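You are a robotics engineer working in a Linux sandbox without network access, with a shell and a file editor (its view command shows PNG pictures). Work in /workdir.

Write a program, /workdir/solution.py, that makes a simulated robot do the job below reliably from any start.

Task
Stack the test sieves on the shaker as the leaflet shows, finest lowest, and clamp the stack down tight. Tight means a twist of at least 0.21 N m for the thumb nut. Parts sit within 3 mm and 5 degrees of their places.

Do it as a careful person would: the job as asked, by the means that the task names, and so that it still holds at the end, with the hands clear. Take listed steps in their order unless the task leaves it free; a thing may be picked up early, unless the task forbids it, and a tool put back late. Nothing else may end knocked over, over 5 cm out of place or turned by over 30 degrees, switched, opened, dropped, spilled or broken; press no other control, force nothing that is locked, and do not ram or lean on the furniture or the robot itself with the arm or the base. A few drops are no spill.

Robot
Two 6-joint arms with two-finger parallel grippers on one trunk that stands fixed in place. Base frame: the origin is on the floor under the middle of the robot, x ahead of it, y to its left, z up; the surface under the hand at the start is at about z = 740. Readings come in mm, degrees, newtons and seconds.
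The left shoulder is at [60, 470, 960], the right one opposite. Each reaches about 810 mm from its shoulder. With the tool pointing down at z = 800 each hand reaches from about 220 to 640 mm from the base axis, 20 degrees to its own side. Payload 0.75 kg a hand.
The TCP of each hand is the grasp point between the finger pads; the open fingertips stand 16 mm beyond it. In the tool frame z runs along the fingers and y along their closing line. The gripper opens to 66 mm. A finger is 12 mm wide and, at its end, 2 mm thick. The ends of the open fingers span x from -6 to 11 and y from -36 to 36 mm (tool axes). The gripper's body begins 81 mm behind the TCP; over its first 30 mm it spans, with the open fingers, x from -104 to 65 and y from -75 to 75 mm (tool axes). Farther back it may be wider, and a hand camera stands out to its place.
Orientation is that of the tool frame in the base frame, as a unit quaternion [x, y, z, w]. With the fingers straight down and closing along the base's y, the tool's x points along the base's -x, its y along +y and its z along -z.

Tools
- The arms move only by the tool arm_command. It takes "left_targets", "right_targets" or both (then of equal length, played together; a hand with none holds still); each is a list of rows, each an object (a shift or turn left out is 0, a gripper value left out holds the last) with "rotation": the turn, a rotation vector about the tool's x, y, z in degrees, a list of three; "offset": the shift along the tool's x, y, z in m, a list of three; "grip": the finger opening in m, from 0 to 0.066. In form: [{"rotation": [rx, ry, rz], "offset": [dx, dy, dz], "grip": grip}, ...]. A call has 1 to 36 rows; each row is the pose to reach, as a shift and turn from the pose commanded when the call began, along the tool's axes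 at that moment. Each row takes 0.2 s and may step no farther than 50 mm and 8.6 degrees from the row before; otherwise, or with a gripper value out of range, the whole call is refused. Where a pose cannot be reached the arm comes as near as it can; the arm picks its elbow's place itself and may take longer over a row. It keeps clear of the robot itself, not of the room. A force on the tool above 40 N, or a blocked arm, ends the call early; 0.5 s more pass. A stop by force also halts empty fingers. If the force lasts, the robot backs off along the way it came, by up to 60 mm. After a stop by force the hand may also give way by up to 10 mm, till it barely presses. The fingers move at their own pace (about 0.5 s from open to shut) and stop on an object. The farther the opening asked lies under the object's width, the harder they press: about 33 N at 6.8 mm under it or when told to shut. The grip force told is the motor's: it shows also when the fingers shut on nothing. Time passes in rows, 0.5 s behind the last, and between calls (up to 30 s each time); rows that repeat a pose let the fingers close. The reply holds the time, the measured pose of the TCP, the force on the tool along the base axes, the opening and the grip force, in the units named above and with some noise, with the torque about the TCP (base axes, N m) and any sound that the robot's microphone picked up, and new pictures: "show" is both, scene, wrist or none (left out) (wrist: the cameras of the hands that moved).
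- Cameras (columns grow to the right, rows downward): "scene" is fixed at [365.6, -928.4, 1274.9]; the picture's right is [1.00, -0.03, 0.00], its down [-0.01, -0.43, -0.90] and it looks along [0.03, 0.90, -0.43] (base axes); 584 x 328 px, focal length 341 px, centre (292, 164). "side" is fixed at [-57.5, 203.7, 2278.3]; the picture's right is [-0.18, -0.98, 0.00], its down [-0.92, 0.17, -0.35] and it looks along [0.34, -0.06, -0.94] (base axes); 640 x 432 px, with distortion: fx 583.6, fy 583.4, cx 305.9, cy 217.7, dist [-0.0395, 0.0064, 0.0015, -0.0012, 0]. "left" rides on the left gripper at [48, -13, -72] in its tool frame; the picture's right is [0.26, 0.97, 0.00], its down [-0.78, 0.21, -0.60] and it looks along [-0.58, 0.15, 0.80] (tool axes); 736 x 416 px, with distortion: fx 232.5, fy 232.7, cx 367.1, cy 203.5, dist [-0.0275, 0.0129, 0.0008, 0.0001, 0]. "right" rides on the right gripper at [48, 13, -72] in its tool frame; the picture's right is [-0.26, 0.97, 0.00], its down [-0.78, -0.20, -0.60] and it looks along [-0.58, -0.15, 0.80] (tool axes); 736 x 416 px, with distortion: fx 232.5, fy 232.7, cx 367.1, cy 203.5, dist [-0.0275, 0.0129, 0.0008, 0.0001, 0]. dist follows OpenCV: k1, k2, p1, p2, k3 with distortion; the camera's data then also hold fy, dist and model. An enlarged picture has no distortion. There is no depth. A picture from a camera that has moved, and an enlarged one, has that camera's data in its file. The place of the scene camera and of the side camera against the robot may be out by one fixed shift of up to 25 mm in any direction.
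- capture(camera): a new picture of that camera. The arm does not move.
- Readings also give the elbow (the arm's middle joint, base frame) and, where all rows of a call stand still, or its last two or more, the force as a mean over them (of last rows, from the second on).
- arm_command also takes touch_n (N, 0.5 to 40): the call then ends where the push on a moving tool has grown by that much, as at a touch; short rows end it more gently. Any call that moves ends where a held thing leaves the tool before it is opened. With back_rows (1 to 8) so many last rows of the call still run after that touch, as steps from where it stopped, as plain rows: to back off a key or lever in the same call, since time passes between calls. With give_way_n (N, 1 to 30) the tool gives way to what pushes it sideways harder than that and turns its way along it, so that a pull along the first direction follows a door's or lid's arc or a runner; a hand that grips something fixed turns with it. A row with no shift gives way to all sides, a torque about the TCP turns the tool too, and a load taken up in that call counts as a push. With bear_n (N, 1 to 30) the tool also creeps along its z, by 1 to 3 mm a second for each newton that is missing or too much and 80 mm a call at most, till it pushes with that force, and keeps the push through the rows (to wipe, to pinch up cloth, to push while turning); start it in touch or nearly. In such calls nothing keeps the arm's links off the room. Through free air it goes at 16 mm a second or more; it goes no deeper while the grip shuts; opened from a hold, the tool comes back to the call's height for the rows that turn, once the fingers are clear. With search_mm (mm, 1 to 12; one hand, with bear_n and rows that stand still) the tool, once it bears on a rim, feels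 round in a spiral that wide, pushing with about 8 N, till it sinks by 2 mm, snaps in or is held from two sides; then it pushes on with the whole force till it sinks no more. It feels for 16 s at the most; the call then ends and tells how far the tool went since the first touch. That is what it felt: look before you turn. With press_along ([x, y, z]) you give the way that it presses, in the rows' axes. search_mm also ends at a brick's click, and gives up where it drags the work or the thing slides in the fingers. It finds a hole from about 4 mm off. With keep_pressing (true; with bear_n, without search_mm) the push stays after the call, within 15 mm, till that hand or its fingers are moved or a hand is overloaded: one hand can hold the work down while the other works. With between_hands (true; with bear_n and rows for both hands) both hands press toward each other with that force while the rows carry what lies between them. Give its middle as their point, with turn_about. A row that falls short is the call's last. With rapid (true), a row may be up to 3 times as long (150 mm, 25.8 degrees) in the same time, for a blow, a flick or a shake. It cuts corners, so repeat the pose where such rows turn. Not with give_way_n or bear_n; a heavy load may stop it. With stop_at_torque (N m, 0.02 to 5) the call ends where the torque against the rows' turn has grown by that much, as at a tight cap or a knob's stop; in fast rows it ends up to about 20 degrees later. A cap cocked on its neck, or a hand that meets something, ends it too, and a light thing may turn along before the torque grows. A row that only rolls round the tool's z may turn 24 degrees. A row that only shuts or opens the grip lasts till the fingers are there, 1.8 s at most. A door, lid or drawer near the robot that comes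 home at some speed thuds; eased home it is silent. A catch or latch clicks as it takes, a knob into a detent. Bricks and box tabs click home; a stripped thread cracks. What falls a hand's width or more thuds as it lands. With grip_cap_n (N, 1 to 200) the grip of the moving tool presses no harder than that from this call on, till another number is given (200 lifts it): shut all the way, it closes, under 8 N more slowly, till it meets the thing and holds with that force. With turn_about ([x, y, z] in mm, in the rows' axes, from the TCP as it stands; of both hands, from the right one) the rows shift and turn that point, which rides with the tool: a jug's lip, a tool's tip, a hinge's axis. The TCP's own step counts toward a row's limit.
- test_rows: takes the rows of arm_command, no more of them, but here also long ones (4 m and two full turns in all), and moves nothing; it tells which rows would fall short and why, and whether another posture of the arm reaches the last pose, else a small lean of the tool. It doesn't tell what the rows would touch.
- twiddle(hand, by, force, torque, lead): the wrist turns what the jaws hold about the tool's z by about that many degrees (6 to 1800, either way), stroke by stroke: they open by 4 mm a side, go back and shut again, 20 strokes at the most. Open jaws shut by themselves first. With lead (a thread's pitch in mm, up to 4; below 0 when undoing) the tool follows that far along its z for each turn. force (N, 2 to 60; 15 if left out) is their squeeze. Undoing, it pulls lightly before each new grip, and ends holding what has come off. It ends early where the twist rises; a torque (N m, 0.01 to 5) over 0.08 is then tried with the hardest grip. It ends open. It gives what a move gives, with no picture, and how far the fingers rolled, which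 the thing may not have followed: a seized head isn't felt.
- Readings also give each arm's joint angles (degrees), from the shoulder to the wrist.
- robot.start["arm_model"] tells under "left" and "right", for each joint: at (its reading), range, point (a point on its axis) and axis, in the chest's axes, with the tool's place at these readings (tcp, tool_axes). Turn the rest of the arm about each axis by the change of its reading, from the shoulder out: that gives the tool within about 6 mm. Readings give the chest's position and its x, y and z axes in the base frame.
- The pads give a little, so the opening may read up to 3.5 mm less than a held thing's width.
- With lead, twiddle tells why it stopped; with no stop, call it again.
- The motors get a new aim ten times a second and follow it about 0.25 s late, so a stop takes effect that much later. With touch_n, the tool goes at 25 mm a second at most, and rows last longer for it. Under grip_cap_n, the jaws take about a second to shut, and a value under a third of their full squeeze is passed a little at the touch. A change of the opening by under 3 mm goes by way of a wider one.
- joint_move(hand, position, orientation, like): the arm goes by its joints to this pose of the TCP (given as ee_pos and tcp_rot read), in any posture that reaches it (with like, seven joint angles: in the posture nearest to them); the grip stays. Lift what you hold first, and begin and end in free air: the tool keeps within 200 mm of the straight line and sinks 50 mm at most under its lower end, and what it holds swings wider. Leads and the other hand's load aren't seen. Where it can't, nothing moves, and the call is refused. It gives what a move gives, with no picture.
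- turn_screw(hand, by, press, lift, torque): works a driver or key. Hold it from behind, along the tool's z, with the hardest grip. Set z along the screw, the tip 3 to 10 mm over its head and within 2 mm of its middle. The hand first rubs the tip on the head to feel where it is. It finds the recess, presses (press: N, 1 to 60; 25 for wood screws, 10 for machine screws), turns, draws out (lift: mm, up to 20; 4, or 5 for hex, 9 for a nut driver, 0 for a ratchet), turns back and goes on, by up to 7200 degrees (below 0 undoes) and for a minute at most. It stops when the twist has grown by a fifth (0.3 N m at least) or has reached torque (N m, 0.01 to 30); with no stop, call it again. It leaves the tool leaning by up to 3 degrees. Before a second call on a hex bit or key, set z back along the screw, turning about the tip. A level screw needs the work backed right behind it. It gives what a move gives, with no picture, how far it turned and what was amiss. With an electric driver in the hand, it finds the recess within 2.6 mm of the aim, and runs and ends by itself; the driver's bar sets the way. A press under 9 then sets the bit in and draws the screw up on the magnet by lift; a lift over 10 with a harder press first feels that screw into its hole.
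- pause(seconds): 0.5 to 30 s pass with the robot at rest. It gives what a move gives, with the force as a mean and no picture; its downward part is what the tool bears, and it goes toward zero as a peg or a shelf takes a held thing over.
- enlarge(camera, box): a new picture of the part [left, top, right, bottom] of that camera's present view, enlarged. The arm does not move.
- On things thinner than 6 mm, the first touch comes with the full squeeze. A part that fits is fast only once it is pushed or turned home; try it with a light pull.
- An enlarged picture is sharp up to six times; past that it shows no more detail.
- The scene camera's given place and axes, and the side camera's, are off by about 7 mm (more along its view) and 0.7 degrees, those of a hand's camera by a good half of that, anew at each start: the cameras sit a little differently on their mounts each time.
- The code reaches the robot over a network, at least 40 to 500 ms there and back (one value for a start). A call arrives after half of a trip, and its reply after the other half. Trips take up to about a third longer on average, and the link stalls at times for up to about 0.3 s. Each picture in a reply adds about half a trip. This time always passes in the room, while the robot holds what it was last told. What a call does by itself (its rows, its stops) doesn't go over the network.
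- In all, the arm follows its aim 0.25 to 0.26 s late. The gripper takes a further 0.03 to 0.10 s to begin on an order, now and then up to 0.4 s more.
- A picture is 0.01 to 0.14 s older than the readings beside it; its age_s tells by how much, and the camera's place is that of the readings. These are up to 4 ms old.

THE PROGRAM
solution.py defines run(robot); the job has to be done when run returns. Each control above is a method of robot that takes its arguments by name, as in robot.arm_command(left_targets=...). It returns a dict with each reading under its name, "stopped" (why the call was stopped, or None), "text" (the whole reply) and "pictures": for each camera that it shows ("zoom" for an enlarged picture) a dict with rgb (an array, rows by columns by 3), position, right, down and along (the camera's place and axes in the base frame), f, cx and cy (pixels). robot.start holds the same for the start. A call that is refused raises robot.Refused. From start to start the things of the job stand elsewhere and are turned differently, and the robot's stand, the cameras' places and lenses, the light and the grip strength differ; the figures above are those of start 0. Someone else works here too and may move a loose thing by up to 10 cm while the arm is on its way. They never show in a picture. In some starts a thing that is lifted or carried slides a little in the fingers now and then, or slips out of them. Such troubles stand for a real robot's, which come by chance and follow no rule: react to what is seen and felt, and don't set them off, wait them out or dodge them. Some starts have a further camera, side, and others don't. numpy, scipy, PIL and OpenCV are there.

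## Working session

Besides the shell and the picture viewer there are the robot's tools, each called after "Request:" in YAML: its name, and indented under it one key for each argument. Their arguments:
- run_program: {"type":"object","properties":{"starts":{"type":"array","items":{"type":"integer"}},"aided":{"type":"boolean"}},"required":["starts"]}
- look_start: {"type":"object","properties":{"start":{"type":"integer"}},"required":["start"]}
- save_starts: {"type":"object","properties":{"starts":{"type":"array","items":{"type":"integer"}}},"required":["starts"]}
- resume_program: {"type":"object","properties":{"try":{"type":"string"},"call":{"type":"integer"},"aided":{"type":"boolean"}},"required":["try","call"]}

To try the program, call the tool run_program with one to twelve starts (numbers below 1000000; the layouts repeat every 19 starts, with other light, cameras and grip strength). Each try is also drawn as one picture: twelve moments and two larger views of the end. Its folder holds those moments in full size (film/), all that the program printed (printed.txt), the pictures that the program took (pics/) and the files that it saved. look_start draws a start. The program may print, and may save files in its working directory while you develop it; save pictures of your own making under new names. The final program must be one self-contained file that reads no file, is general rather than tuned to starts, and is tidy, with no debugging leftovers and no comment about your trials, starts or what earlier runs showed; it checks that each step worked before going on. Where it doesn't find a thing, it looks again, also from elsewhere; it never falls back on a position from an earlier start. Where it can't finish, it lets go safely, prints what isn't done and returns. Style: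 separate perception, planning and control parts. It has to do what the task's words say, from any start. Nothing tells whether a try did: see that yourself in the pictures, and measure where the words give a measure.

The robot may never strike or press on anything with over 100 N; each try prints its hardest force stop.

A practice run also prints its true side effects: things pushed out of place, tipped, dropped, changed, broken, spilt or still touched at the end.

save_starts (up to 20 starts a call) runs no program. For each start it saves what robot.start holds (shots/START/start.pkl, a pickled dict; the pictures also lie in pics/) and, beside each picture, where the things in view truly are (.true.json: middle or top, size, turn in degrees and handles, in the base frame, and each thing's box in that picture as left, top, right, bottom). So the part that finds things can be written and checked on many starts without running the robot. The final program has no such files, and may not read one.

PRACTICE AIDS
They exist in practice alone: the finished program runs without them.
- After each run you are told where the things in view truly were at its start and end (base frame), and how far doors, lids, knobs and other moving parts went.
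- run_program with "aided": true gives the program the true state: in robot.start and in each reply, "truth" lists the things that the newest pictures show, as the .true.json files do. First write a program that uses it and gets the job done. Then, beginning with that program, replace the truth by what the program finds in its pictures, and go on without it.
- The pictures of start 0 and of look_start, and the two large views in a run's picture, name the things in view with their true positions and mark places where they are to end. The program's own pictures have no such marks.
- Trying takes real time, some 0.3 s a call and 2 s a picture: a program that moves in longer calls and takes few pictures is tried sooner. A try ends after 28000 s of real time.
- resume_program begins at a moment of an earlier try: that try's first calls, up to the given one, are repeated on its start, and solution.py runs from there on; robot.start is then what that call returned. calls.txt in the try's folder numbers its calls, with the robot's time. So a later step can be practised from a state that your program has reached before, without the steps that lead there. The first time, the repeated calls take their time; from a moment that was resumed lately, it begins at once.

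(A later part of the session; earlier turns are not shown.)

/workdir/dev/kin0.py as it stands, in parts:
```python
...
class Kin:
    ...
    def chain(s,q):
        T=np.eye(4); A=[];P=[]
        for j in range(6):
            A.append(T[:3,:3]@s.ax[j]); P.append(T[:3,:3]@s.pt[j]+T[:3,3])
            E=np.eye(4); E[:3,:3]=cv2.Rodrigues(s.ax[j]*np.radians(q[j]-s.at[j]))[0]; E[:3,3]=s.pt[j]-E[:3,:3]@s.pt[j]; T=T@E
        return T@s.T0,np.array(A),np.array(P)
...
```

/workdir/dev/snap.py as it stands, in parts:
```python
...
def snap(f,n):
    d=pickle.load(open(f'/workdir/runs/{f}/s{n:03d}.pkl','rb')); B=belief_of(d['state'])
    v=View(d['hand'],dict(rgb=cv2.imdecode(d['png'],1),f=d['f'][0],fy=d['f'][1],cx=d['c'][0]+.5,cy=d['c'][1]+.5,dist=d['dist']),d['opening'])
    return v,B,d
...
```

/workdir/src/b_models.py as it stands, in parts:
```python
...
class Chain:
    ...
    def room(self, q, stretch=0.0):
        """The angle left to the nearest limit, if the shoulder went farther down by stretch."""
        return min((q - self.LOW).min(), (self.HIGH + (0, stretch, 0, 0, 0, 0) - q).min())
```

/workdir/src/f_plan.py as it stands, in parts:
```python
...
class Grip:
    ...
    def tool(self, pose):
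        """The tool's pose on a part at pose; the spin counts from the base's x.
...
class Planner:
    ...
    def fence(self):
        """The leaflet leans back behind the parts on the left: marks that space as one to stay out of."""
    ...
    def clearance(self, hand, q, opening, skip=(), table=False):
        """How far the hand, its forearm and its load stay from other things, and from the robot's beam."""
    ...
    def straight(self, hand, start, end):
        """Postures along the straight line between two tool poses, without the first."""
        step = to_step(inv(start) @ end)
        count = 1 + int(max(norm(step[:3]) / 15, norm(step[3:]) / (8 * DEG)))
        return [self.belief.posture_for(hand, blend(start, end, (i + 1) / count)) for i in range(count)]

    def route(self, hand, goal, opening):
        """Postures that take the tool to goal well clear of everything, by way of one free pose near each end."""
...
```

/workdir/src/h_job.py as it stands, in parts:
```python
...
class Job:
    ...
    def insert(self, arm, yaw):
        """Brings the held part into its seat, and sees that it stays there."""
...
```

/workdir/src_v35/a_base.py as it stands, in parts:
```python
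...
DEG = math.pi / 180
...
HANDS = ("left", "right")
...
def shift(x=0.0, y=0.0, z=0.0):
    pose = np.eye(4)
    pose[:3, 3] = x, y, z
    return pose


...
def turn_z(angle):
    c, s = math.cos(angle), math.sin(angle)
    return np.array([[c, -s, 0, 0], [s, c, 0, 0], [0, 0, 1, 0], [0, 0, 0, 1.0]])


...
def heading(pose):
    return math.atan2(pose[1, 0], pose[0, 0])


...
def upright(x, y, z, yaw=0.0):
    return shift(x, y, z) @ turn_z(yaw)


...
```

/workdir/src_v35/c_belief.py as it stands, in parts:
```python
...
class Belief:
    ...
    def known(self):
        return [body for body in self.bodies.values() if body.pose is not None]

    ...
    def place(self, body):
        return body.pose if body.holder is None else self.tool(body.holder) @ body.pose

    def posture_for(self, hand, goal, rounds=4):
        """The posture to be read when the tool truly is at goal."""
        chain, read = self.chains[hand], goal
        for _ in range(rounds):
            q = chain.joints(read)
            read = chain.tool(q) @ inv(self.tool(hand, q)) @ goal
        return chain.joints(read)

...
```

```bash
cd /workdir; cat dev/spy.py; sed -n '/\[585 /,/\[740 /p' runs/039_start49/log.txt | cut -c1-200 | head -120
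```

```text
# ---- development harness
import pickle, time, traceback, os, sys
np.set_printoptions(precision=2, suppress=True, linewidth=200)
LOG = open('log.txt', 'w'); G = dict(calls=0, view=None, n=0, job=None, t=0.0, truth=None, moves=[])
def log(*a): print('[%d %.0fs]' % (G['calls'], G['t']), *a, file=LOG, flush=True)
def sixs(T): s = to_step(T); return np.r_[s[:3], s[3:] / DEG]
class Spy:
    def __init__(self, robot): self.r = robot; self.start = robot.start; self.Refused = robot.Refused
    def __getattr__(self, name):
        f = getattr(self.r, name)
        def call(**k):
            try: r = f(**k)
            except self.Refused as e: log('REFUSED', name, e); raise
            G['calls'] += 1; G['t'] = r.get('time', G['t']); G['last'] = r
            if r.get('truth'): G['truth'] = r['truth']
            if name not in ('capture', 'enlarge'):
                G['moves'].append((G['calls'], name, k, {a: b for a, b in r.items() if a not in ('pictures', 'truth')}))
                extra = [l for l in r['text'].splitlines() if not l.startswith(('time', 'left_', 'right_', 'chest', 'left joints allow', 'right joints allow'))]
                if r.get('stopped') or extra: log('   REPLY', name, r.get('stopped'), extra)
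            return r
        return call
def state(job):
    B = job.belief
    return dict(errors={h: B.errors[h].copy() for h in HANDS}, postures=dict(B.postures), openings=dict(B.openings), cov=B.cov.copy(), mounts=B.mounts,
                chains={h: dict(B.chains[h].__dict__) for h in HANDS},
                bodies={n: {k: v for k, v in b.__dict__.items() if k != 'shape'} for n, b in B.bodies.items()},
                arms={h: {k: (v.name if k == 'load' and v else v) for k, v in a.__dict__.items() if k not in ('robot', 'belief', 'chain')} for h, a in job.arms.items()},
                job={k: v for k, v in job.__dict__.items() if isinstance(v, (set, dict, list, int, float, tuple)) and k not in ('bodies', 'arms')}, calls=G['calls'])
def flush_view():
    v = G['view']
    if v is None: return
    im = np.ascontiguousarray(((v.rgb[:, :, ::-1] / 255.) ** .7 * 255).astype(np.uint8))
    for P, col in v.marks:
        for u in v.project(P):
            if abs(u).max() < 1e4: x, y = int(round(u[0])), int(round(u[1])); cv2.rectangle(im, (x, y), (x + 1, y), col, -1)
    cv2.putText(im, str(v.n), (4, 16), 0, .6, (0, 255, 255), 2)
    cv2.imwrite('o%03d.jpg' % v.n, im); G['view'] = None
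def hook(cls, name):
    def deco(f):
        old = getattr(cls, name); setattr(cls, name, lambda self, *a, **k: f(old, self, *a, **k))
    return deco
@hook(Eyes, 'picture')
def _(old, self, hand, box=None):
    flush_view(); v = old(self, hand, box); G['n'] += 1; v.n = G['n']; v.marks = []; G['view'] = v
    pickle.dump(dict(hand=hand, png=cv2.imencode('.png', v.rgb)[1], f=v.focal, c=v.centre, dist=v.dist, opening=v.opening, state=state(G['job']), truth=G['truth']), open('s%03d.pkl' % v.n, 'wb'))
    log('  look', v.n, hand, None if box is None else np.round(box)); return v
@hook(Scene, 'match')
def _(old, self, view, body, *a, **k):
    m = old(self, view, body, *a, **k); G['m'] = m; return m
@hook(Scene, 'track')
def _(old, self, view, body, *a, **k):
    ok = old(self, view, body, *a, **k); m = G['m']; sh = m.share
    log('    track', body.name if m.shape is body.shape else 'stud', 'OK' if ok else 'FAIL', 'sup %.2f sh %.2f sc %.2f' % (m.support, sh, m.score), sixs(inv(m.expected) @ m.pose))
    if hasattr(view, 'marks') and np.isfinite(m.score): view.marks.append((carry(m.pose, m._visible(m.pose)[:, :3]), (0, 255, 0) if ok else (0, 0, 255)))
    return ok
@hook(Scene, 'adopt')
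def _(old, self, view, name, pose, m):
    old(self, view, name, pose, m); log('    adopt', name, self.bodies[name].pose[:3, 3], 'sc %.2f' % m.score)
    if hasattr(view, 'marks'): view.marks.append((carry(m.pose, m._visible(m.pose)[:, :3]), (255, 255, 0)))
D6 = np.array([1, 1, 1, DEG, DEG, DEG])
@hook(Arm, 'dock')
def _(old, self, goal, spot, angle):
    m0 = self.miss(goal, spot); old(self, goal, spot, angle); log('  dock', m0 / D6, '->', self.miss(goal, spot) / D6)
@hook(Planner, 'move')
def _(old, self, body, *a):
    t = time.process_time(); m = old(self, body, *a); g = m.grip
    log('MOVE', body.name, 'label' if body.label_known else '', g.hand, 'twist %.0f lean %.0f spin %.0f turn %.0f cost %.1f' % (g.twist / DEG, g.lean / DEG, g.spin / DEG, wrap(m.turn) / DEG, m.cost), None if m.spot is None else m.spot[:2, 3], '%.1fs' % (time.process_time() - t)); return m
@hook(Arm, 'sink')
def _(old, self, depth, *a, **k):
    spot = np.array([3, 0, 9.]) if self.load is None else carry(self.load.pose, np.array([0, 0, -self.load.shape.height])); goal = shift(z=-depth) @ self.tool()
    old(self, depth, *a, **k); log('  sink %.1f' % depth, self.miss(goal, spot) / D6, 'F', self.wrench, 'w', self.opening)
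@hook(Arm, 'feel_down')
def _(old, self):
    a = self.tool(); old(self); log('  FEEL', (self.tool() - a)[:3, 3])
@hook(Job, 'lower')
def _(old, self, arm, goal):
    ok = old(self, arm, goal); log(' LOWER', arm.load.name, ok); return ok
@hook(Job, 'release')
def _(old, self, arm, rest, spread):
    body = arm.load; log(' release', body.name, sixs(inv(rest) @ self.belief.place(body))); ok = old(self, arm, rest, spread); log(' rests', ok, sixs(inv(rest) @ body.pose)); return ok
for _n in ('pick', 'insert', 'set_down', 'inspect', 'survey', 'park', 'stack', 'screw', 'tighten', 'watcher', 'move_away', 'hook_out', 'rake_out'):
    def _h(old, self, *a, _n=_n, **k):
        if _n in ('stack', 'screw', 'hook_out', 'rake_out'): pickle.dump(state(self), open('mark_%s%d.pkl' % (_n, G['calls']), 'wb'))
        if _n not in ('survey', 'inspect'): log(' ' + _n, *[getattr(x, 'name', getattr(x, 'hand', x if isinstance(x, str) else '')) for x in a])
        r = old(self, *a, **k)
        if _n == 'tighten': log(' TWIST', r)
        return r
    hook(Job, _n)(_h)
@hook(Job, 'persist')
def _(old, self, step, *a, **k):
    def logged(*a):
        try: return step(*a)
        except Exception as e: log('TROUBLE', repr(e)); raise
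    return old(self, logged, *a, **k)
@hook(Job, 'recover')
def _(old, self):
    try: old(self)
    except Exception as e: log('TROUBLE in recover', repr(e)); raise
@hook(Job, 'centre')
def _(old, self, arm):
    off = lambda: (inv(self.shaker.pose) @ self.belief.place(arm.load))[:3, 3]
    a, n = off(), G['calls']; old(self, arm); log(' CENTRE', a, '->', off(), G['calls'] - n)
@hook(Planner, 'hooking')
def _(old, self, body, *a):
    g, p = r = old(self, body, *a); log('HOOK', body.name, g.hand, 'lean %.0f spin %.0f' % (g.lean / DEG, g.spin / DEG), p); return r
@hook(Planner, 'raking')
def _(old, self, yoke, body):
    t = time.process_time(); r = old(self, yoke, body); log('DRAG', body.pose[:3, 3], np.array(r[0]) / DEG, r[1], 'held', (inv(Fingers.pinch) @ yoke.pose)[:3, 0], (inv(yoke.pose) @ Fingers.pinch)[:3, 3], '%.1fs' % (time.process_time() - t)); return r
@hook(Arm, 'slide')
def _(old, self, way, stride):
    goal = shift(*way) @ self.tool(); old(self, way, stride)
    if norm(way[:2]) > 1: log('  SLIDE', way, self.miss(goal, np.array([3, 0, 9.])) / D6, self.wrench)
@hook(Job, 'gap_under')
def _(old, self, arm, nut):
    g = old(self, arm, nut); log(' GAP %.2f' % g, sixs(inv(self.seat(nut)) @ nut.pose)); return g
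@hook(Job, 'swing')
def _(old, self, arm, nut, grips, *a, **k):
    old(self, arm, nut, grips, *a, **k); log('  swing %.0f lean %.0f' % (grips[-1].spin / DEG, grips[-1].lean / DEG), arm.miss(grips[-1].tool(nut.pose), Fingers.pinch[:3, 3]) / D6, arm.wrench, arm.opening)
@hook(Job, '__init__')
def _(old, self, robot):
    G['job'] = self; old(self, robot)
def restore(job, S):
    B = job.belief; B.errors = S['errors']; B.postures = S['postures']; B.openings = S.get('openings', B.openings); B.cov = S['cov']; B.mounts = S['mounts']
    for n, d in S['bodies'].items(): B.bodies[n].__dict__.update(d)
    for h, d in S['arms'].items():
        job.arms[h].__dict__.update(d); job.arms[h].load = B.bodies[d['load']] if d['load'] else None
    job.__dict__.update(S['job']); G['calls'] = S['calls']
    if job.shaker.pose is not None: job.planner.fence()
def resumed(robot, folder, mark):
    robot.start = pickle.load(open(folder + '/start.pkl', 'rb')); job = Job(robot); restore(job, pickle.load(open('%s/mark_%s.pkl' % (folder, mark), 'rb'))); return job
_run = run; main = _run
def run(robot):
    spy = Spy(robot); t = time.process_time()
    try: main(spy)
    except Exception: log(traceback.format_exc()); print(traceback.format_exc()[-600:])
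    finally:
        flush_view(); pickle.dump(G['moves'], open('moves.pkl', 'wb')); pickle.dump(spy.start, open('start.pkl', 'wb')); log('END cpu %.0f' % (time.process_time() - t))
        if G['job']: pickle.dump(state(G['job']), open('mark_end.pkl', 'wb'))
[585 824s]   swing 100 lean 36 [-0.35  0.35  0.53  0.04  0.06 -0.2 ] [-14.3   -8.6   -3.     0.02   0.    -0.09] 50.1
[585 824s]  TWIST 0.55
[586 826s]  stack first nut
[586 826s] MOVE first nut  right twist 0 lean 8 spin 90 turn -30 cost 2.5 [309.16  -1.05] 4.4s
[586 826s]  pick first nut right
[588 834s]   look 125 right [170.   7. 562. 228.]
[588 834s]     track first nut OK sup 0.94 sh 1.00 sc 0.63 [-0.06  0.24 -0.56  0.02  0.03  0.  ]
[590 836s]   dock [ -0.82   0.38 -24.65   0.02  -0.34  -0.29] -> [ 1.49 -1.29 -2.36  0.1   0.31  0.02]
[591 836s]   look 126 right [143.  12. 584. 262.]
[591 836s]     track first nut OK sup 0.94 sh 1.00 sc 0.61 [ 0.12  0.43 -0.03  0.01  0.    0.  ]
[592 837s]   sink 19.0 [ 0.87  0.57 -1.09  0.18  0.05  0.19] F [ 0.5   1.5   2.9  -0.08  0.04 -0.03] w 50.1
[595 840s]   look 127 right [144.  37. 586. 286.]
[595 840s]     track first nut OK sup 0.93 sh 0.76 sc 0.58 [-1.58  0.21  0.34  0.28 -0.1  -0.01]
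[595 840s]  set_down right 
[595 840s] TROUBLE Trouble('no free way for the arm')
[596 840s]   look 128 right [148.  37. 590. 286.]
[596 840s]     track first nut OK sup 0.97 sh 0.76 sc 0.61 [-0.04 -0.05  0.1  -0.03 -0.16 -0.  ]
[597 844s]  set_down right 
[599 845s]   look 129 right [148.  37. 590. 286.]
[599 845s]     track first nut OK sup 0.99 sh 0.76 sc 0.60 [-0.08 -0.13  0.24  0.19 -0.08  0.  ]
[601 847s]   dock [ -0.44   2.22 -14.68  -0.1   -0.05  -0.03] -> [ 1.67 -2.58 -0.27  0.3  -0.08 -0.05]
[602 848s]   sink 10.8 [-0.53 -0.01 -2.72 -0.26  0.05  0.02] F [ 3.6   2.    6.   -0.17  0.14 -0.02] w 30.5
[602 848s]  release first nut [ 0.    0.    0.23 -0.04  0.03  0.  ]
[605 850s]   look 130 right [156.   5. 583. 246.]
[605 850s]     track first nut OK sup 0.95 sh 1.00 sc 0.64 [ 0.74 -0.28 -0.07  0.01  0.   -0.  ]
[605 850s]  rests True [ 0.64 -0.26 -0.    0.    0.    0.  ]
[605 850s]  stack first nut
[605 850s] MOVE first nut  right twist 0 lean 8 spin 90 turn -30 cost 2.6 [309.19  -1.01] 4.5s
[605 850s]  pick first nut right
[607 856s]   look 131 right [172.   3. 559. 222.]
[607 856s]     track first nut OK sup 0.97 sh 1.00 sc 0.66 [-0.02 -0.12  0.1  -0.02  0.03 -0.  ]
[609 858s]   dock [ -1.16  -1.23 -29.58  -0.02   0.26  -0.22] -> [ 2.06  0.24  3.22  0.19 -0.43  0.25]
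[610 858s]   look 132 right [142.  22. 584. 272.]
[610 858s]     track first nut OK sup 0.96 sh 1.00 sc 0.63 [-0.21 -0.13 -0.15  0.03 -0.02  0.  ]
[612 860s]   dock [ 1.01  0.65  3.5   0.03 -0.42  0.1 ] -> [ 0.24 -0.14 -1.45 -0.03 -0.19 -0.02]
[613 861s]   sink 18.5 [ 0.37  1.02  0.25 -0.11 -0.13  0.18] F [ 1.3   0.9   2.7  -0.12  0.02 -0.02] w 50.6
[616 863s]   look 133 right [146.  44. 587. 294.]
[616 863s]     track first nut OK sup 1.00 sh 0.69 sc 0.63 [-1.72 -0.15  0.22 -0.17 -0.12  0.  ]
[616 863s]  set_down right 
[616 863s] TROUBLE Trouble('no free way for the arm')
[617 863s]   look 134 right [150.  43. 591. 293.]
[617 863s]     track first nut OK sup 0.99 sh 0.69 sc 0.63 [-0.06 -0.12  0.13  0.02 -0.12  0.  ]
[618 866s]  set_down right 
[620 868s]   look 135 right [150.  43. 591. 293.]
[620 868s]     track first nut OK sup 0.99 sh 0.69 sc 0.63 [-0.1  -0.16  0.25  0.06  0.18  0.01]
[622 870s]   dock [  0.48  -0.76 -14.34   0.15  -0.1   -0.34] -> [ 1.37 -0.05 -0.   -0.19 -0.06  0.21]
[623 870s]   sink 10.5 [-0.17  1.18 -2.81  0.08 -0.26  0.12] F [-7.9  -5.    7.1  -0.19  0.03 -0.04] w 30.5
[623 870s]  release first nut [ 0.    0.    0.31  0.1   0.32 -0.  ]
[626 873s]   look 136 right [154.   7. 586. 252.]
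[626 873s]     track first nut OK sup 0.97 sh 1.00 sc 0.65 [ 0.27 -0.11  0.06  0.02  0.01 -0.  ]
[626 873s]  rests True [ 0.23 -0.08  0.    0.    0.    0.  ]
[626 873s]  stack first nut
[626 873s] MOVE first nut  right twist 0 lean 8 spin 90 turn -30 cost 2.4 [309.21  -1.01] 4.0s
[626 873s]  pick first nut right
[628 879s]   look 137 right [176.   9. 558. 225.]
[628 879s]     track first nut OK sup 0.96 sh 1.00 sc 0.66 [-0.11 -0.18  0.14  0.02  0.02 -0.  ]
[630 881s]   dock [ -0.95   1.25 -28.92   0.01   0.23   0.11] -> [ 3.23 -0.59  4.59  0.2  -0.79 -0.09]
[631 881s]   look 138 right [139.  23. 581. 272.]
[631 881s]     track first nut OK sup 0.96 sh 1.00 sc 0.63 [ 0.21 -0.06 -0.04 -0.01  0.01 -0.  ]
[633 882s]   dock [ 2.46 -0.35  4.8   0.08 -0.71 -0.05] -> [-0.88 -2.19 -3.03  0.12 -0.19 -0.13]
[635 884s]   dock [-0.88 -2.19 -3.03  0.12 -0.19 -0.13] -> [ 1.23  0.32  1.76  0.11 -0.39 -0.06]
[636 885s]   sink 15.2 [-0.08  0.98 -0.26  0.08 -0.27 -0.01] F [-5.1  -3.4   2.5  -0.12  0.08 -0.02] w 50.5
[639 888s]   look 139 right [148.  41. 589. 290.]
[639 888s]     track first nut OK sup 0.99 sh 0.71 sc 0.62 [-0.76  0.1   0.18 -0.01 -0.36 -0.  ]
[639 888s]  set_down right 
[639 888s] TROUBLE Trouble('no free way for the arm')
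[640 888s]   look 140 right [150.  41. 591. 290.]
[640 888s]     track first nut OK sup 0.99 sh 0.71 sc 0.63 [-0.09 -0.1   0.19 -0.07 -0.05  0.01]
[641 891s]  set_down right 
[643 892s]   look 141 right [150.  41. 591. 290.]
[643 892s]     track first nut OK sup 0.99 sh 0.71 sc 0.62 [-0.05 -0.08  0.1  -0.02 -0.1   0.  ]
[645 894s]   dock [ -0.8   -0.02 -15.02  -0.06   0.03   0.14] -> [ 1.75 -0.57  0.92  0.24  0.03 -0.38]
[646 895s]   sink 9.6 [-0.34  0.71 -2.8  -0.01 -0.02  0.12] F [ 5.8   3.8   5.9  -0.17  0.03 -0.06] w 30.2
[646 895s]  release first nut [ 0.    0.    0.3  -0.23 -0.02 -0.  ]
[649 897s]   look 142 right [157.   7. 582. 248.]
[649 897s]     track first nut OK sup 0.95 sh 1.00 sc 0.63 [ 0.64  0.06  0.11  0.02  0.01 -0.  ]
[649 897s]  rests True [0.55 0.09 0.   0.   0.   0.  ]
[649 897s]  stack first nut
[649 897s] MOVE first nut  right twist 0 lean 8 spin 89 turn -29 cost 2.4 [309.23  -0.97] 3.6s
[649 897s]  pick first nut right
[651 902s]   look 143 right [177.   9. 559. 225.]
[651 902s]     track first nut OK sup 0.97 sh 1.00 sc 0.66 [-0.13 -0.22  0.08  0.    0.02  0.  ]
[653 904s]   dock [ -1.54   1.43 -29.1   -0.06   0.16   0.2 ] -> [ 3.5  -0.29  4.9   0.27 -0.69 -0.51]
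[654 904s]   look 144 right [139.  24. 580. 273.]
[654 904s]     track first nut OK sup 0.94 sh 1.00 sc 0.61 [-0.03  0.03 -0.16  0.   -0.01  0.  ]
[656 906s]   dock [ 2.73  0.02  5.22  0.14 -0.7  -0.51] -> [-0.89 -2.66 -3.34  0.12 -0.19 -0.37]
[658 908s]   dock [-0.89 -2.66 -3.34  0.12 -0.19 -0.37] -> [ 0.51  0.66  1.02  0.19 -0.31 -0.14]
[659 908s]   sink 16.0 [-0.53 -0.04 -1.36 -0.26  0.23 -0.59] F [ 1.2   1.7   2.5  -0.11  0.09 -0.03] w 50.6
[662 911s]   look 145 right [149.  37. 591. 287.]
[662 911s]     track first nut OK sup 0.97 sh 0.73 sc 0.60 [-0.08 -0.13  0.43 -0.12 -0.47  0.  ]
[662 911s]  set_down right 
[662 911s] TROUBLE Trouble('no free way for the arm')
[663 911s]   look 146 right [149.  38. 591. 287.]
[663 911s]     track first nut OK sup 0.96 sh 0.73 sc 0.62 [-0.03 -0.07  0.06 -0.17 -0.45  0.  ]
[664 915s]  set_down right 
[666 916s]   look 147 right [149.  37. 591. 287.]
[666 916s]     track first nut OK sup 0.99 sh 0.73 sc 0.63 [-0.02 -0.06  0.13 -0.03 -0.11  0.  ]
[668 918s]   dock [ -1.11  -1.19 -15.06  -0.08   0.12  -0.52] -> [ 3.62  0.85  2.27  0.59 -0.5   0.54]
[669 919s]   sink 8.2 [-1.51 -0.33 -2.86 -0.5   0.3  -0.12] F [ 2.1   1.6   4.8  -0.16  0.06 -0.01] w 30.5
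[669 919s]  release first nut [ 0.    0.    0.36 -0.09  0.2   0.  ]
[672 921s]   look 148 right [164.   9. 578. 243.]
[672 921s]     track first nut OK sup 0.96 sh 1.00 sc 0.63 [ 0.54  0.07  0.09  0.01  0.01 -0.  ]
[672 921s]  rests True [0.46 0.08 0.   0.   0.   0.  ]
[672 921s]  stack first nut
[672 921s] MOVE first nut  right twist 0 lean 8 spin 88 turn -28 cost 2.4 [309.25  -0.95] 3.5s
[672 921s]  pick first nut right
[674 926s]   look 149 right [176.  10. 559. 226.]
[674 926s]     track first nut OK sup 0.96 sh 1.00 sc 0.66 [-0.05 -0.22  0.1   0.01  0.02 -0.  ]
[676 928s]   dock [ -1.16   1.47 -28.32  -0.07  -0.18  -0.21] -> [ 2.76 -1.22  2.43  0.13 -0.2   0.23]
[677 928s]   look 150 right [140.  19. 581. 268.]
[677 928s]     track first nut OK sup 0.96 sh 1.00 sc 0.62 [ 0.18 -0.36 -0.19  0.01  0.02 -0.  ]
[679 930s]   dock [ 2.02 -1.17  2.67  0.04 -0.25  0.16] -> [-0.38 -1.35 -2.   -0.01  0.14  0.13]
[680 931s]   sink 19.0 [ 2.17  1.78  4.05  0.38 -0.59 -0.16] F [-9.7  -7.3   2.5   0.05 -0.01 -0.1 ] w 50.4
[683 933s]   look 151 right [146.  46. 587. 296.]
[683 933s]     track first nut OK sup 0.97 sh 0.69 sc 0.63 [-1.51  0.17  0.45 -0.13 -0.32 -0.01]
[683 933s]  set_down right 
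[683 933s] TROUBLE Trouble('no free way for the arm')
[684 933s]   look 152 right [150.  46. 591. 296.]
[684 933s]     track first nut OK sup 0.97 sh 0.69 sc 0.62 [-0.1  -0.15  0.22 -0.03 -0.18  0.  ]
[685 936s]  set_down right 
```

```bash
cd /workdir; sed -n '/\[702 /,/\[750 /p' runs/039_start49/log.txt | cut -c1-200 | head -60; grep -E "MOVE|HOOK|DRAG" runs/039_start49/log.txt; ls runs/039_start49 | grep mark; cat dev/snap.py; cat dev/lib.py | head -60
```

```text
[702 954s]   look 157 right [144.  37. 585. 286.]
[702 954s]     track first nut OK sup 0.95 sh 0.76 sc 0.58 [-1.78 -0.09  0.65 -0.27  0.35 -0.02]
[702 954s]  set_down right 
[702 954s] TROUBLE Trouble('no free way for the arm')
[703 954s]   look 158 right [148.  36. 590. 286.]
[703 954s]     track first nut OK sup 0.95 sh 0.76 sc 0.60 [-0.12 -0.22  0.35 -0.2  -0.03 -0.  ]
[704 957s]  set_down right 
[706 959s]   look 159 right [148.  36. 590. 286.]
[706 959s]     track first nut OK sup 0.95 sh 0.76 sc 0.61 [-0.05 -0.14  0.2  -0.08  0.01 -0.  ]
[708 960s]   dock [  1.46  -0.26 -14.43  -0.07  -0.16  -0.27] -> [-0.07 -0.43  0.05  0.15  0.15  0.1 ]
[709 961s]   sink 10.4 [-0.69  0.58 -3.18 -0.02  0.14  0.2 ] F [-1.   -0.4   6.2  -0.26  0.14  0.01] w 30.5
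[709 961s]  release first nut [ 0.    0.    0.68 -0.11 -0.29 -0.  ]
[712 964s]   look 160 right [154.   0. 585. 243.]
[712 964s]     track first nut OK sup 0.97 sh 1.00 sc 0.64 [ 0.71  0.39  0.67 -0.03  0.   -0.  ]
[712 964s]  rests True [ 0.63  0.52  0.   -0.    0.    0.  ]
[712 964s]  stack first nut
[712 964s] MOVE first nut  right twist 0 lean 8 spin 72 turn -12 cost 2.5 [309.3   -0.88] 3.7s
[712 964s]  pick first nut right
[714 970s]   look 161 right [174.   6. 562. 225.]
[714 970s]     track first nut OK sup 1.00 sh 1.00 sc 0.74 [-0.22 -0.2   0.47 -0.05  0.05 -0.  ]
[716 972s]   dock [ -1.41   0.43 -28.53  -0.21   0.35   0.09] -> [ 2.36 -1.27  2.51  0.39 -0.45 -0.1 ]
[717 972s]   look 162 right [141.  20. 582. 270.]
[717 972s]     track first nut OK sup 0.95 sh 1.00 sc 0.63 [-0.02 -0.69 -0.18  0.02  0.05 -0.01]
[719 974s]   dock [ 1.54 -0.79  2.89  0.32 -0.42 -0.17] -> [ 0.26 -0.53 -2.06  0.1  -0.41 -0.08]
[720 974s]   sink 19.1 [ 0.95  1.03  1.69  0.25 -0.4   0.19] F [-3.1  -3.1   1.5   0.02  0.11 -0.03] w 50.3
[723 976s]   look 163 right [149.  41. 591. 290.]
[723 976s]     track first nut OK sup 0.99 sh 0.75 sc 0.61 [ 0.03  0.47  1.26 -0.22  0.9  -0.05]
[723 976s]  set_down right 
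[725 983s]   look 164 right [150.  43. 591. 293.]
[725 983s]     track first nut OK sup 1.00 sh 0.71 sc 0.73 [ 0.04  0.07 -0.15  0.09 -0.39  0.02]
[727 985s]   dock [  0.75   0.78 -15.51   0.08   0.22  -0.29] -> [ 0.5  -0.61  0.26 -0.22 -0.08  0.16]
[728 986s]   sink 10.2 [-0.31  0.16 -3.15 -0.08  0.06  0.05] F [-4.1  -6.2   6.8  -0.02 -0.04  0.  ] w 30.8
[728 986s]  release first nut [ 0.    0.    0.65  0.29  0.1  -0.  ]
[731 988s]   look 165 right [147.   4. 588. 253.]
[731 988s]     track first nut OK sup 0.98 sh 1.00 sc 0.75 [ 0.76  0.34  0.22 -0.02  0.03  0.  ]
[731 988s]  rests True [ 0.66  0.34  0.   -0.    0.   -0.  ]
[731 988s] MOVE first nut  left twist 0 lean 16 spin 300 turn 14 cost 0.6 None 0.1s
[731 988s]  pick first nut left
[731 988s]  park right
[734 998s]   look 166 left [176.   0. 574. 225.]
[734 998s]     track first nut OK sup 0.88 sh 1.00 sc 0.65 [ 0.48 -0.49 -0.19  0.    0.06  0.01]
[736 1000s]   dock [  2.25   0.21 -28.63  -0.14   0.31   0.44] -> [-1.81 -0.72  0.14 -0.01 -0.38 -0.21]
[737 1000s]   look 167 left [144.  10. 585. 260.]
[737 1000s]     track first nut OK sup 0.93 sh 1.00 sc 0.67 [ 0.3  -0.    0.15  0.02  0.03  0.  ]
[739 1002s]   dock [-2.03  0.12  0.01 -0.   -0.38 -0.17] -> [ 0.13 -0.13  0.36  0.17 -0.1  -0.23]
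[740 1002s]   sink 16.6 [ 0.29 -0.18  0.15 -0.07 -0.07 -0.04] F [-0.2  -2.3   3.    0.11  0.04 -0.09] w 50.2
[743 1005s]   look 168 left [144.  39. 585. 289.]
[743 1005s]     track first nut OK sup 0.97 sh 0.75 sc 0.77 [-0.4   0.2  -0.19  0.23  0.04  0.  ]
[743 1005s]  insert left 
[744 1010s]  watcher left 
[746 1014s]   look 169 left [144.  38. 585. 288.]
[746 1014s]     track first nut OK sup 0.99 sh 0.75 sc 0.81 [ 0.07 -0.07 -0.16  0.08  0.27 -0.  ]
[746 1014s]     track shaker OK sup 0.95 sh 0.20 sc 0.70 [-0.07  0.54 -0.06  0.16  0.01  0.03]
[746 1014s]     track cover OK sup 0.88 sh 0.43 sc 0.61 [-0.05  0.01 -0.19  0.02 -0.01  0.  ]
[746 1014s]     track yoke OK sup 0.97 sh 0.38 sc 0.66 [-0.71 -0.46 -0.26  0.09 -0.13 -0.1 ]
[746 1014s]     track second nut FAIL sup 0.00 sh 0.00 sc -inf [0. 0. 0. 0. 0. 0.]
[746 1014s]     track stud FAIL sup 0.00 sh 0.00 sc -inf [ 0. -0.  0.  0.  0. -0.]
[746 1014s]     track stud OK sup 0.92 sh 0.53 sc 0.63 [ 0.02  0.03  0.02  0.03 -0.02  0.04]
[747 1014s]   look 170 right [326. 217. 513. 323.]
[747 1014s]     track shaker FAIL sup 0.00 sh 0.02 sc -inf [-0. -0. -0. -0.  0. -0.]
[16 30s] MOVE pan  left twist -90 lean -10 spin 60 turn 134 cost 2.0 None 0.6s
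[86 116s] MOVE purple label left twist 90 lean 7 spin 209 turn -30 cost 2.4 None 0.1s
[120 160s] MOVE blue label left twist -90 lean -10 spin 394 turn 160 cost 1.5 None 0.0s
[157 210s] MOVE green label right twist -90 lean 28 spin 135 turn -1 cost 3.0 None 0.0s
[186 239s] MOVE yellow label left twist -90 lean -10 spin 496 turn 43 cost 1.3 None 0.0s
[210 271s] MOVE orange label right twist -90 lean 28 spin 167 turn -33 cost 3.3 None 0.1s
[243 319s] MOVE red label left twist -90 lean -10 spin 429 turn 110 cost 1.5 None 0.0s
[284 366s] MOVE black label right twist -90 lean 28 spin 201 turn -37 cost 2.9 None 0.0s
[309 392s] MOVE cover  left twist 0 lean 24 spin 45 turn -76 cost 1.9 None 0.1s
[345 443s] DRAG [648.29  45.08 757.94] [255.  40.  -8.] [-19.41 -72.44   0.  ] held [-0.06 -0.    1.  ] [-75.    -0.03  -0.87] 0.2s
[358 460s] DRAG [631.34 -18.7  757.93] [255.  48.  -8.] [-19.41 -72.44   0.  ] held [-0.06 -0.    1.  ] [-75.38   0.05  -0.65] 0.1s
[369 471s] DRAG [612.34 -85.61 757.93] [262.5  56.   -8. ] [ -9.79 -74.36   0.  ] held [-0.06 -0.    1.  ] [-75.55   0.06  -0.61] 0.2s
[388 499s] MOVE yoke  right twist 0 lean 0 spin 6 turn 84 cost 4.6 [ 309.4  -102.75] 2.9s
[407 522s] MOVE yoke  left twist 0 lean 35 spin 270 turn -0 cost 3.0 None 0.0s
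[447 566s] MOVE second nut  right twist 0 lean 24 spin 345 turn 59 cost 1.5 None 0.1s
[586 826s] MOVE first nut  right twist 0 lean 8 spin 90 turn -30 cost 2.5 [309.16  -1.05] 4.4s
[605 850s] MOVE first nut  right twist 0 lean 8 spin 90 turn -30 cost 2.6 [309.19  -1.01] 4.5s
[626 873s] MOVE first nut  right twist 0 lean 8 spin 90 turn -30 cost 2.4 [309.21  -1.01] 4.0s
[649 897s] MOVE first nut  right twist 0 lean 8 spin 89 turn -29 cost 2.4 [309.23  -0.97] 3.6s
[672 921s] MOVE first nut  right twist 0 lean 8 spin 88 turn -28 cost 2.4 [309.25  -0.95] 3.5s
[693 943s] MOVE first nut  right twist 0 lean 8 spin 88 turn -28 cost 2.4 [309.27  -0.92] 3.7s
[712 964s] MOVE first nut  right twist 0 lean 8 spin 72 turn -12 cost 2.5 [309.3   -0.88] 3.7s
[731 988s] MOVE first nut  left twist 0 lean 16 spin 300 turn 14 cost 0.6 None 0.1s
mark_end.pkl
mark_rake_out331.pkl
mark_screw481.pkl
mark_screw761.pkl
mark_stack117.pkl
mark_stack154.pkl
mark_stack16.pkl
mark_stack186.pkl
mark_stack210.pkl
mark_stack238.pkl
mark_stack279.pkl
mark_stack309.pkl
mark_stack388.pkl
mark_stack447.pkl
mark_stack586.pkl
mark_stack605.pkl
mark_stack626.pkl
mark_stack649.pkl
mark_stack672.pkl
mark_stack693.pkl
mark_stack712.pkl
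mark_stack79.pkl
"""loads a saved look"""
from lib import *
class FakeChain(Chain):
    def __init__(s,d): s.__dict__.update(d)
def belief_of(S):
    B=Belief({h:FakeChain(S['chains'][h]) for h in HANDS},S['mounts'],SHAPES); B.errors=S['errors']; B.postures=S['postures']; B.cov=S['cov']; B.openings=S.get('openings',{h:S['arms'][h]['opening'] for h in HANDS})
    for n,d in S['bodies'].items(): B.bodies[n].__dict__.update(d)
    return B
def snap(f,n):
    d=pickle.load(open(f'/workdir/runs/{f}/s{n:03d}.pkl','rb')); B=belief_of(d['state'])
    v=View(d['hand'],dict(rgb=cv2.imdecode(d['png'],1),f=d['f'][0],fy=d['f'][1],cx=d['c'][0]+.5,cy=d['c'][1]+.5,dist=d['dist']),d['opening'])
    return v,B,d
def sixs(T): s=to_step(T); return np.r_[s[:3],s[3:]/DEG]
"""loads the source modules into one namespace for offline work"""
import glob,pickle,json,sys
def source(upto='z'):
    return ''.join(open(f).read() for f in sorted(glob.glob('/workdir/src/*.py')) if f.split('/')[-1][0]<=upto)
exec(compile(source(),'src','exec'),globals())
np.set_printoptions(precision=2,suppress=True,linewidth=200)
def campose(p):
    T=np.eye(4); T[:3,:3]=Rotation.from_matrix(np.c_[p['right'],p['down'],p['along']]).as_matrix(); T[:3,3]=p['position']; return T
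def readpose(r,h):
    T=np.eye(4); T[:3,:3]=Rotation.from_quat(r[h+'_tcp_rot']).as_matrix(); T[:3,3]=r[h+'_ee_pos']; return T
def truth(s):
    T={}
    for f in glob.glob(f'/workdir/shots/{s%19}/pics/*.true.json'):
        for t in json.load(open(f))['things']: T[(t['name'],tuple(t['centre']))]=t
    return list(T.values())
def overlay(view,items,sc=1,gamma=.7):
    im=cv2.resize(((view.rgb[:,:,::-1]/255.)**gamma*255).astype(np.uint8),None,fx=sc,fy=sc,interpolation=cv2.INTER_CUBIC)
    for P,col in items:
        for u in (view.project(P)+.5)*sc-.5:
            if abs(u).max()<1e4:
                x,y=int(round(u[0])),int(round(u[1]))
                if sc>1: cv2.circle(im,(x,y),1,col,-1)
                else: cv2.rectangle(im,(x,y),(x+1,y),col,-1)
    return im
def sheet(L,n,name='/workdir/tmp/a.png'):
    h=max(i.shape[0] for i in L); w=max(i.shape[1] for i in L)
    L=[cv2.copyMakeBorder(i,0,h-i.shape[0],0,w-i.shape[1],0) for i in L]
    while len(L)%n: L.append(L[0]*0)
    cv2.imwrite(name,np.vstack([np.hstack(L[i:i+n]) for i in range(0,len(L),n)]))
```

```bash
cd /workdir; cat > tmp/v1.py <<'E'
import sys; sys.path.insert(0,'/workdir/dev')
from snap import *
v,B,d=snap('039_start49',127)
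P=Planner(B); P.fence()
for b in B.known(): print(b.name, B.place(b)[:3,3], b.holder)
nut=B.bodies['first nut']; hand='right'
now=B.place(nut); print(heading(now)/DEG)
spot=upright(309.16,-1.05,758)@turn_z(heading(now)-30*DEG)
goal=shift(z=25)@spot@inv(nut.pose)
ch=B.chains[hand]
for h in HANDS: print(h,B.postures[h]/DEG,B.tool(h)[:3,3])
q=B.posture_for(hand,goal); print('end',q/DEG,ch.room(q)/DEG)
for busy in (None,'left'):
    P.busy=busy
    print(busy,P.clearance(hand,B.postures[hand],30,table=True),P.clearance(hand,q,30,table=True))
    try: print(len(P.route(hand,goal,30)))
    except Trouble as t: print(t)
E
python tmp/v1.py
```

```text
shaker [494.17  32.97 785.5 ] None
pan [494.67  32.69 810.01] None
purple [493.6   32.29 828.  ] None
blue [493.45  32.19 846.  ] None
green [493.81  32.61 863.99] None
yellow [493.46  32.66 882.01] None
orange [494.29  32.69 899.99] None
red [493.99  32.42 918.  ] None
black [494.23  32.77 935.93] None
cover [494.13  32.13 956.89] None
yoke [495.06  32.64 971.09] None
first nut [ 549.58 -121.82  780.15] right
second nut [493.35 -44.93 989.92] None
0.24329408618924606
left [ 8.47 -6.56 93.16 -1.71 95.98  8.33] [ 320.54  430.52 1080.02]
right [-32.9   72.39  30.58 -10.8   71.9   60.53] [ 548.   -119.5   784.51]
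end [-61.8   53.57  66.93  -3.06  50.77  -0.63] 27.43330082590932
None 18.84285163281669 24.999973999254735
no free way for the arm
left 18.84285163281669 24.999973999254735
no free way for the arm
```

```bash
cd /workdir; cat >> tmp/v1.py <<'E'
start=B.tool(hand); chain=ch; self=P; opening=30
for nm,pose in (('start',start),('goal',goal)):
    inward = (chain.shoulder - pose[:3, 3]) * (1, 1, 0); inward /= norm(inward); high = max(0, 1045 - pose[2, 3])
    steps = [(0, 0, 40), (0, 0, 90), (-80, 0, 25), (-110, 0, 70), 50 * inward + (0, 0, 50), 130 * inward + (0, 0, 70),
                     40 * inward + (0, 0, high), 130 * inward + (0, 0, high), (-110, 0, high)]
    for s in steps:
        path=P.straight(hand,pose,shift(*s)@pose)
        print(nm,np.round(s),'room %.1f'%(min(map(ch.room,path))/DEG),'gap %.1f'%min(P.clearance(hand,q,30,table=True) for q in path), path[-1]/DEG)
E
python tmp/v1.py | tail -18
```

```text
start [ 0  0 40] room 9.7 gap 15.5 [-32.87  69.59  28.34 -10.63  76.9   59.91]
start [ 0  0 90] room 9.6 gap 15.5 [-32.84  68.06  21.74 -10.48  84.98  58.94]
start [-80   0  25] room 12.6 gap -6.9 [-37.75  54.12  61.34 -11.09  58.93  57.3 ]
start [-110    0   70] room 12.6 gap -5.9 [-39.86  45.83  67.28 -10.7   61.01  54.76]
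start [-41. -29.  50.] room 12.7 gap -4.9 [-32.65  55.08  54.38 -11.14  65.48  61.67]
start [-106.  -76.   70.] room 13.4 gap -3.0 [-32.19  38.53  80.24 -11.88  56.32  63.61]
start [-32. -23. 260.] room -12.0 gap 5.2 [-32.59  62.24   0.   -11.07 112.37  55.73]
start [-106.  -76.  260.] room 11.9 gap -5.9 [-32.04  30.23  55.73 -10.53  88.9   59.27]
start [-110.    0.  260.] room 11.4 gap -5.4 [-39.72  40.8   38.74  -9.86  94.4   50.95]
goal [ 0  0 40] room 28.8 gap 30.0 [-61.77  49.7   65.65  -3.1   55.92  -0.54]
goal [ 0  0 90] room 28.7 gap 30.0 [-61.74  45.79  62.45  -3.14  63.03  -0.44]
goal [-80   0  25] room 28.9 gap -5.7 [-70.39  45.57  76.54  -1.45  49.31 -10.19]
goal [-110    0   70] room 29.2 gap -5.9 [-73.87  39.76  77.09  -1.01  54.71 -13.73]
goal [-23. -44.  50.] room 30.2 gap 30.0 [-61.78  40.14  80.9   -3.06  50.22  -0.61]
goal [ -61. -115.   70.] room 30.4 gap 22.6 [-61.79  25.55 100.68  -3.02  45.03  -0.68]
goal [-19. -35. 258.] room 29.3 gap 30.0 [-61.63  32.59  51.84  -3.2   86.86  -0.15]
goal [ -61. -115.  258.] room 29.9 gap 30.0 [-61.62  13.87  78.17  -3.19  79.24  -0.2 ]
goal [-110.    0.  258.] room 29.3 gap 30.0 [-73.75  32.34  52.11  -1.49  87.09 -12.23]
```

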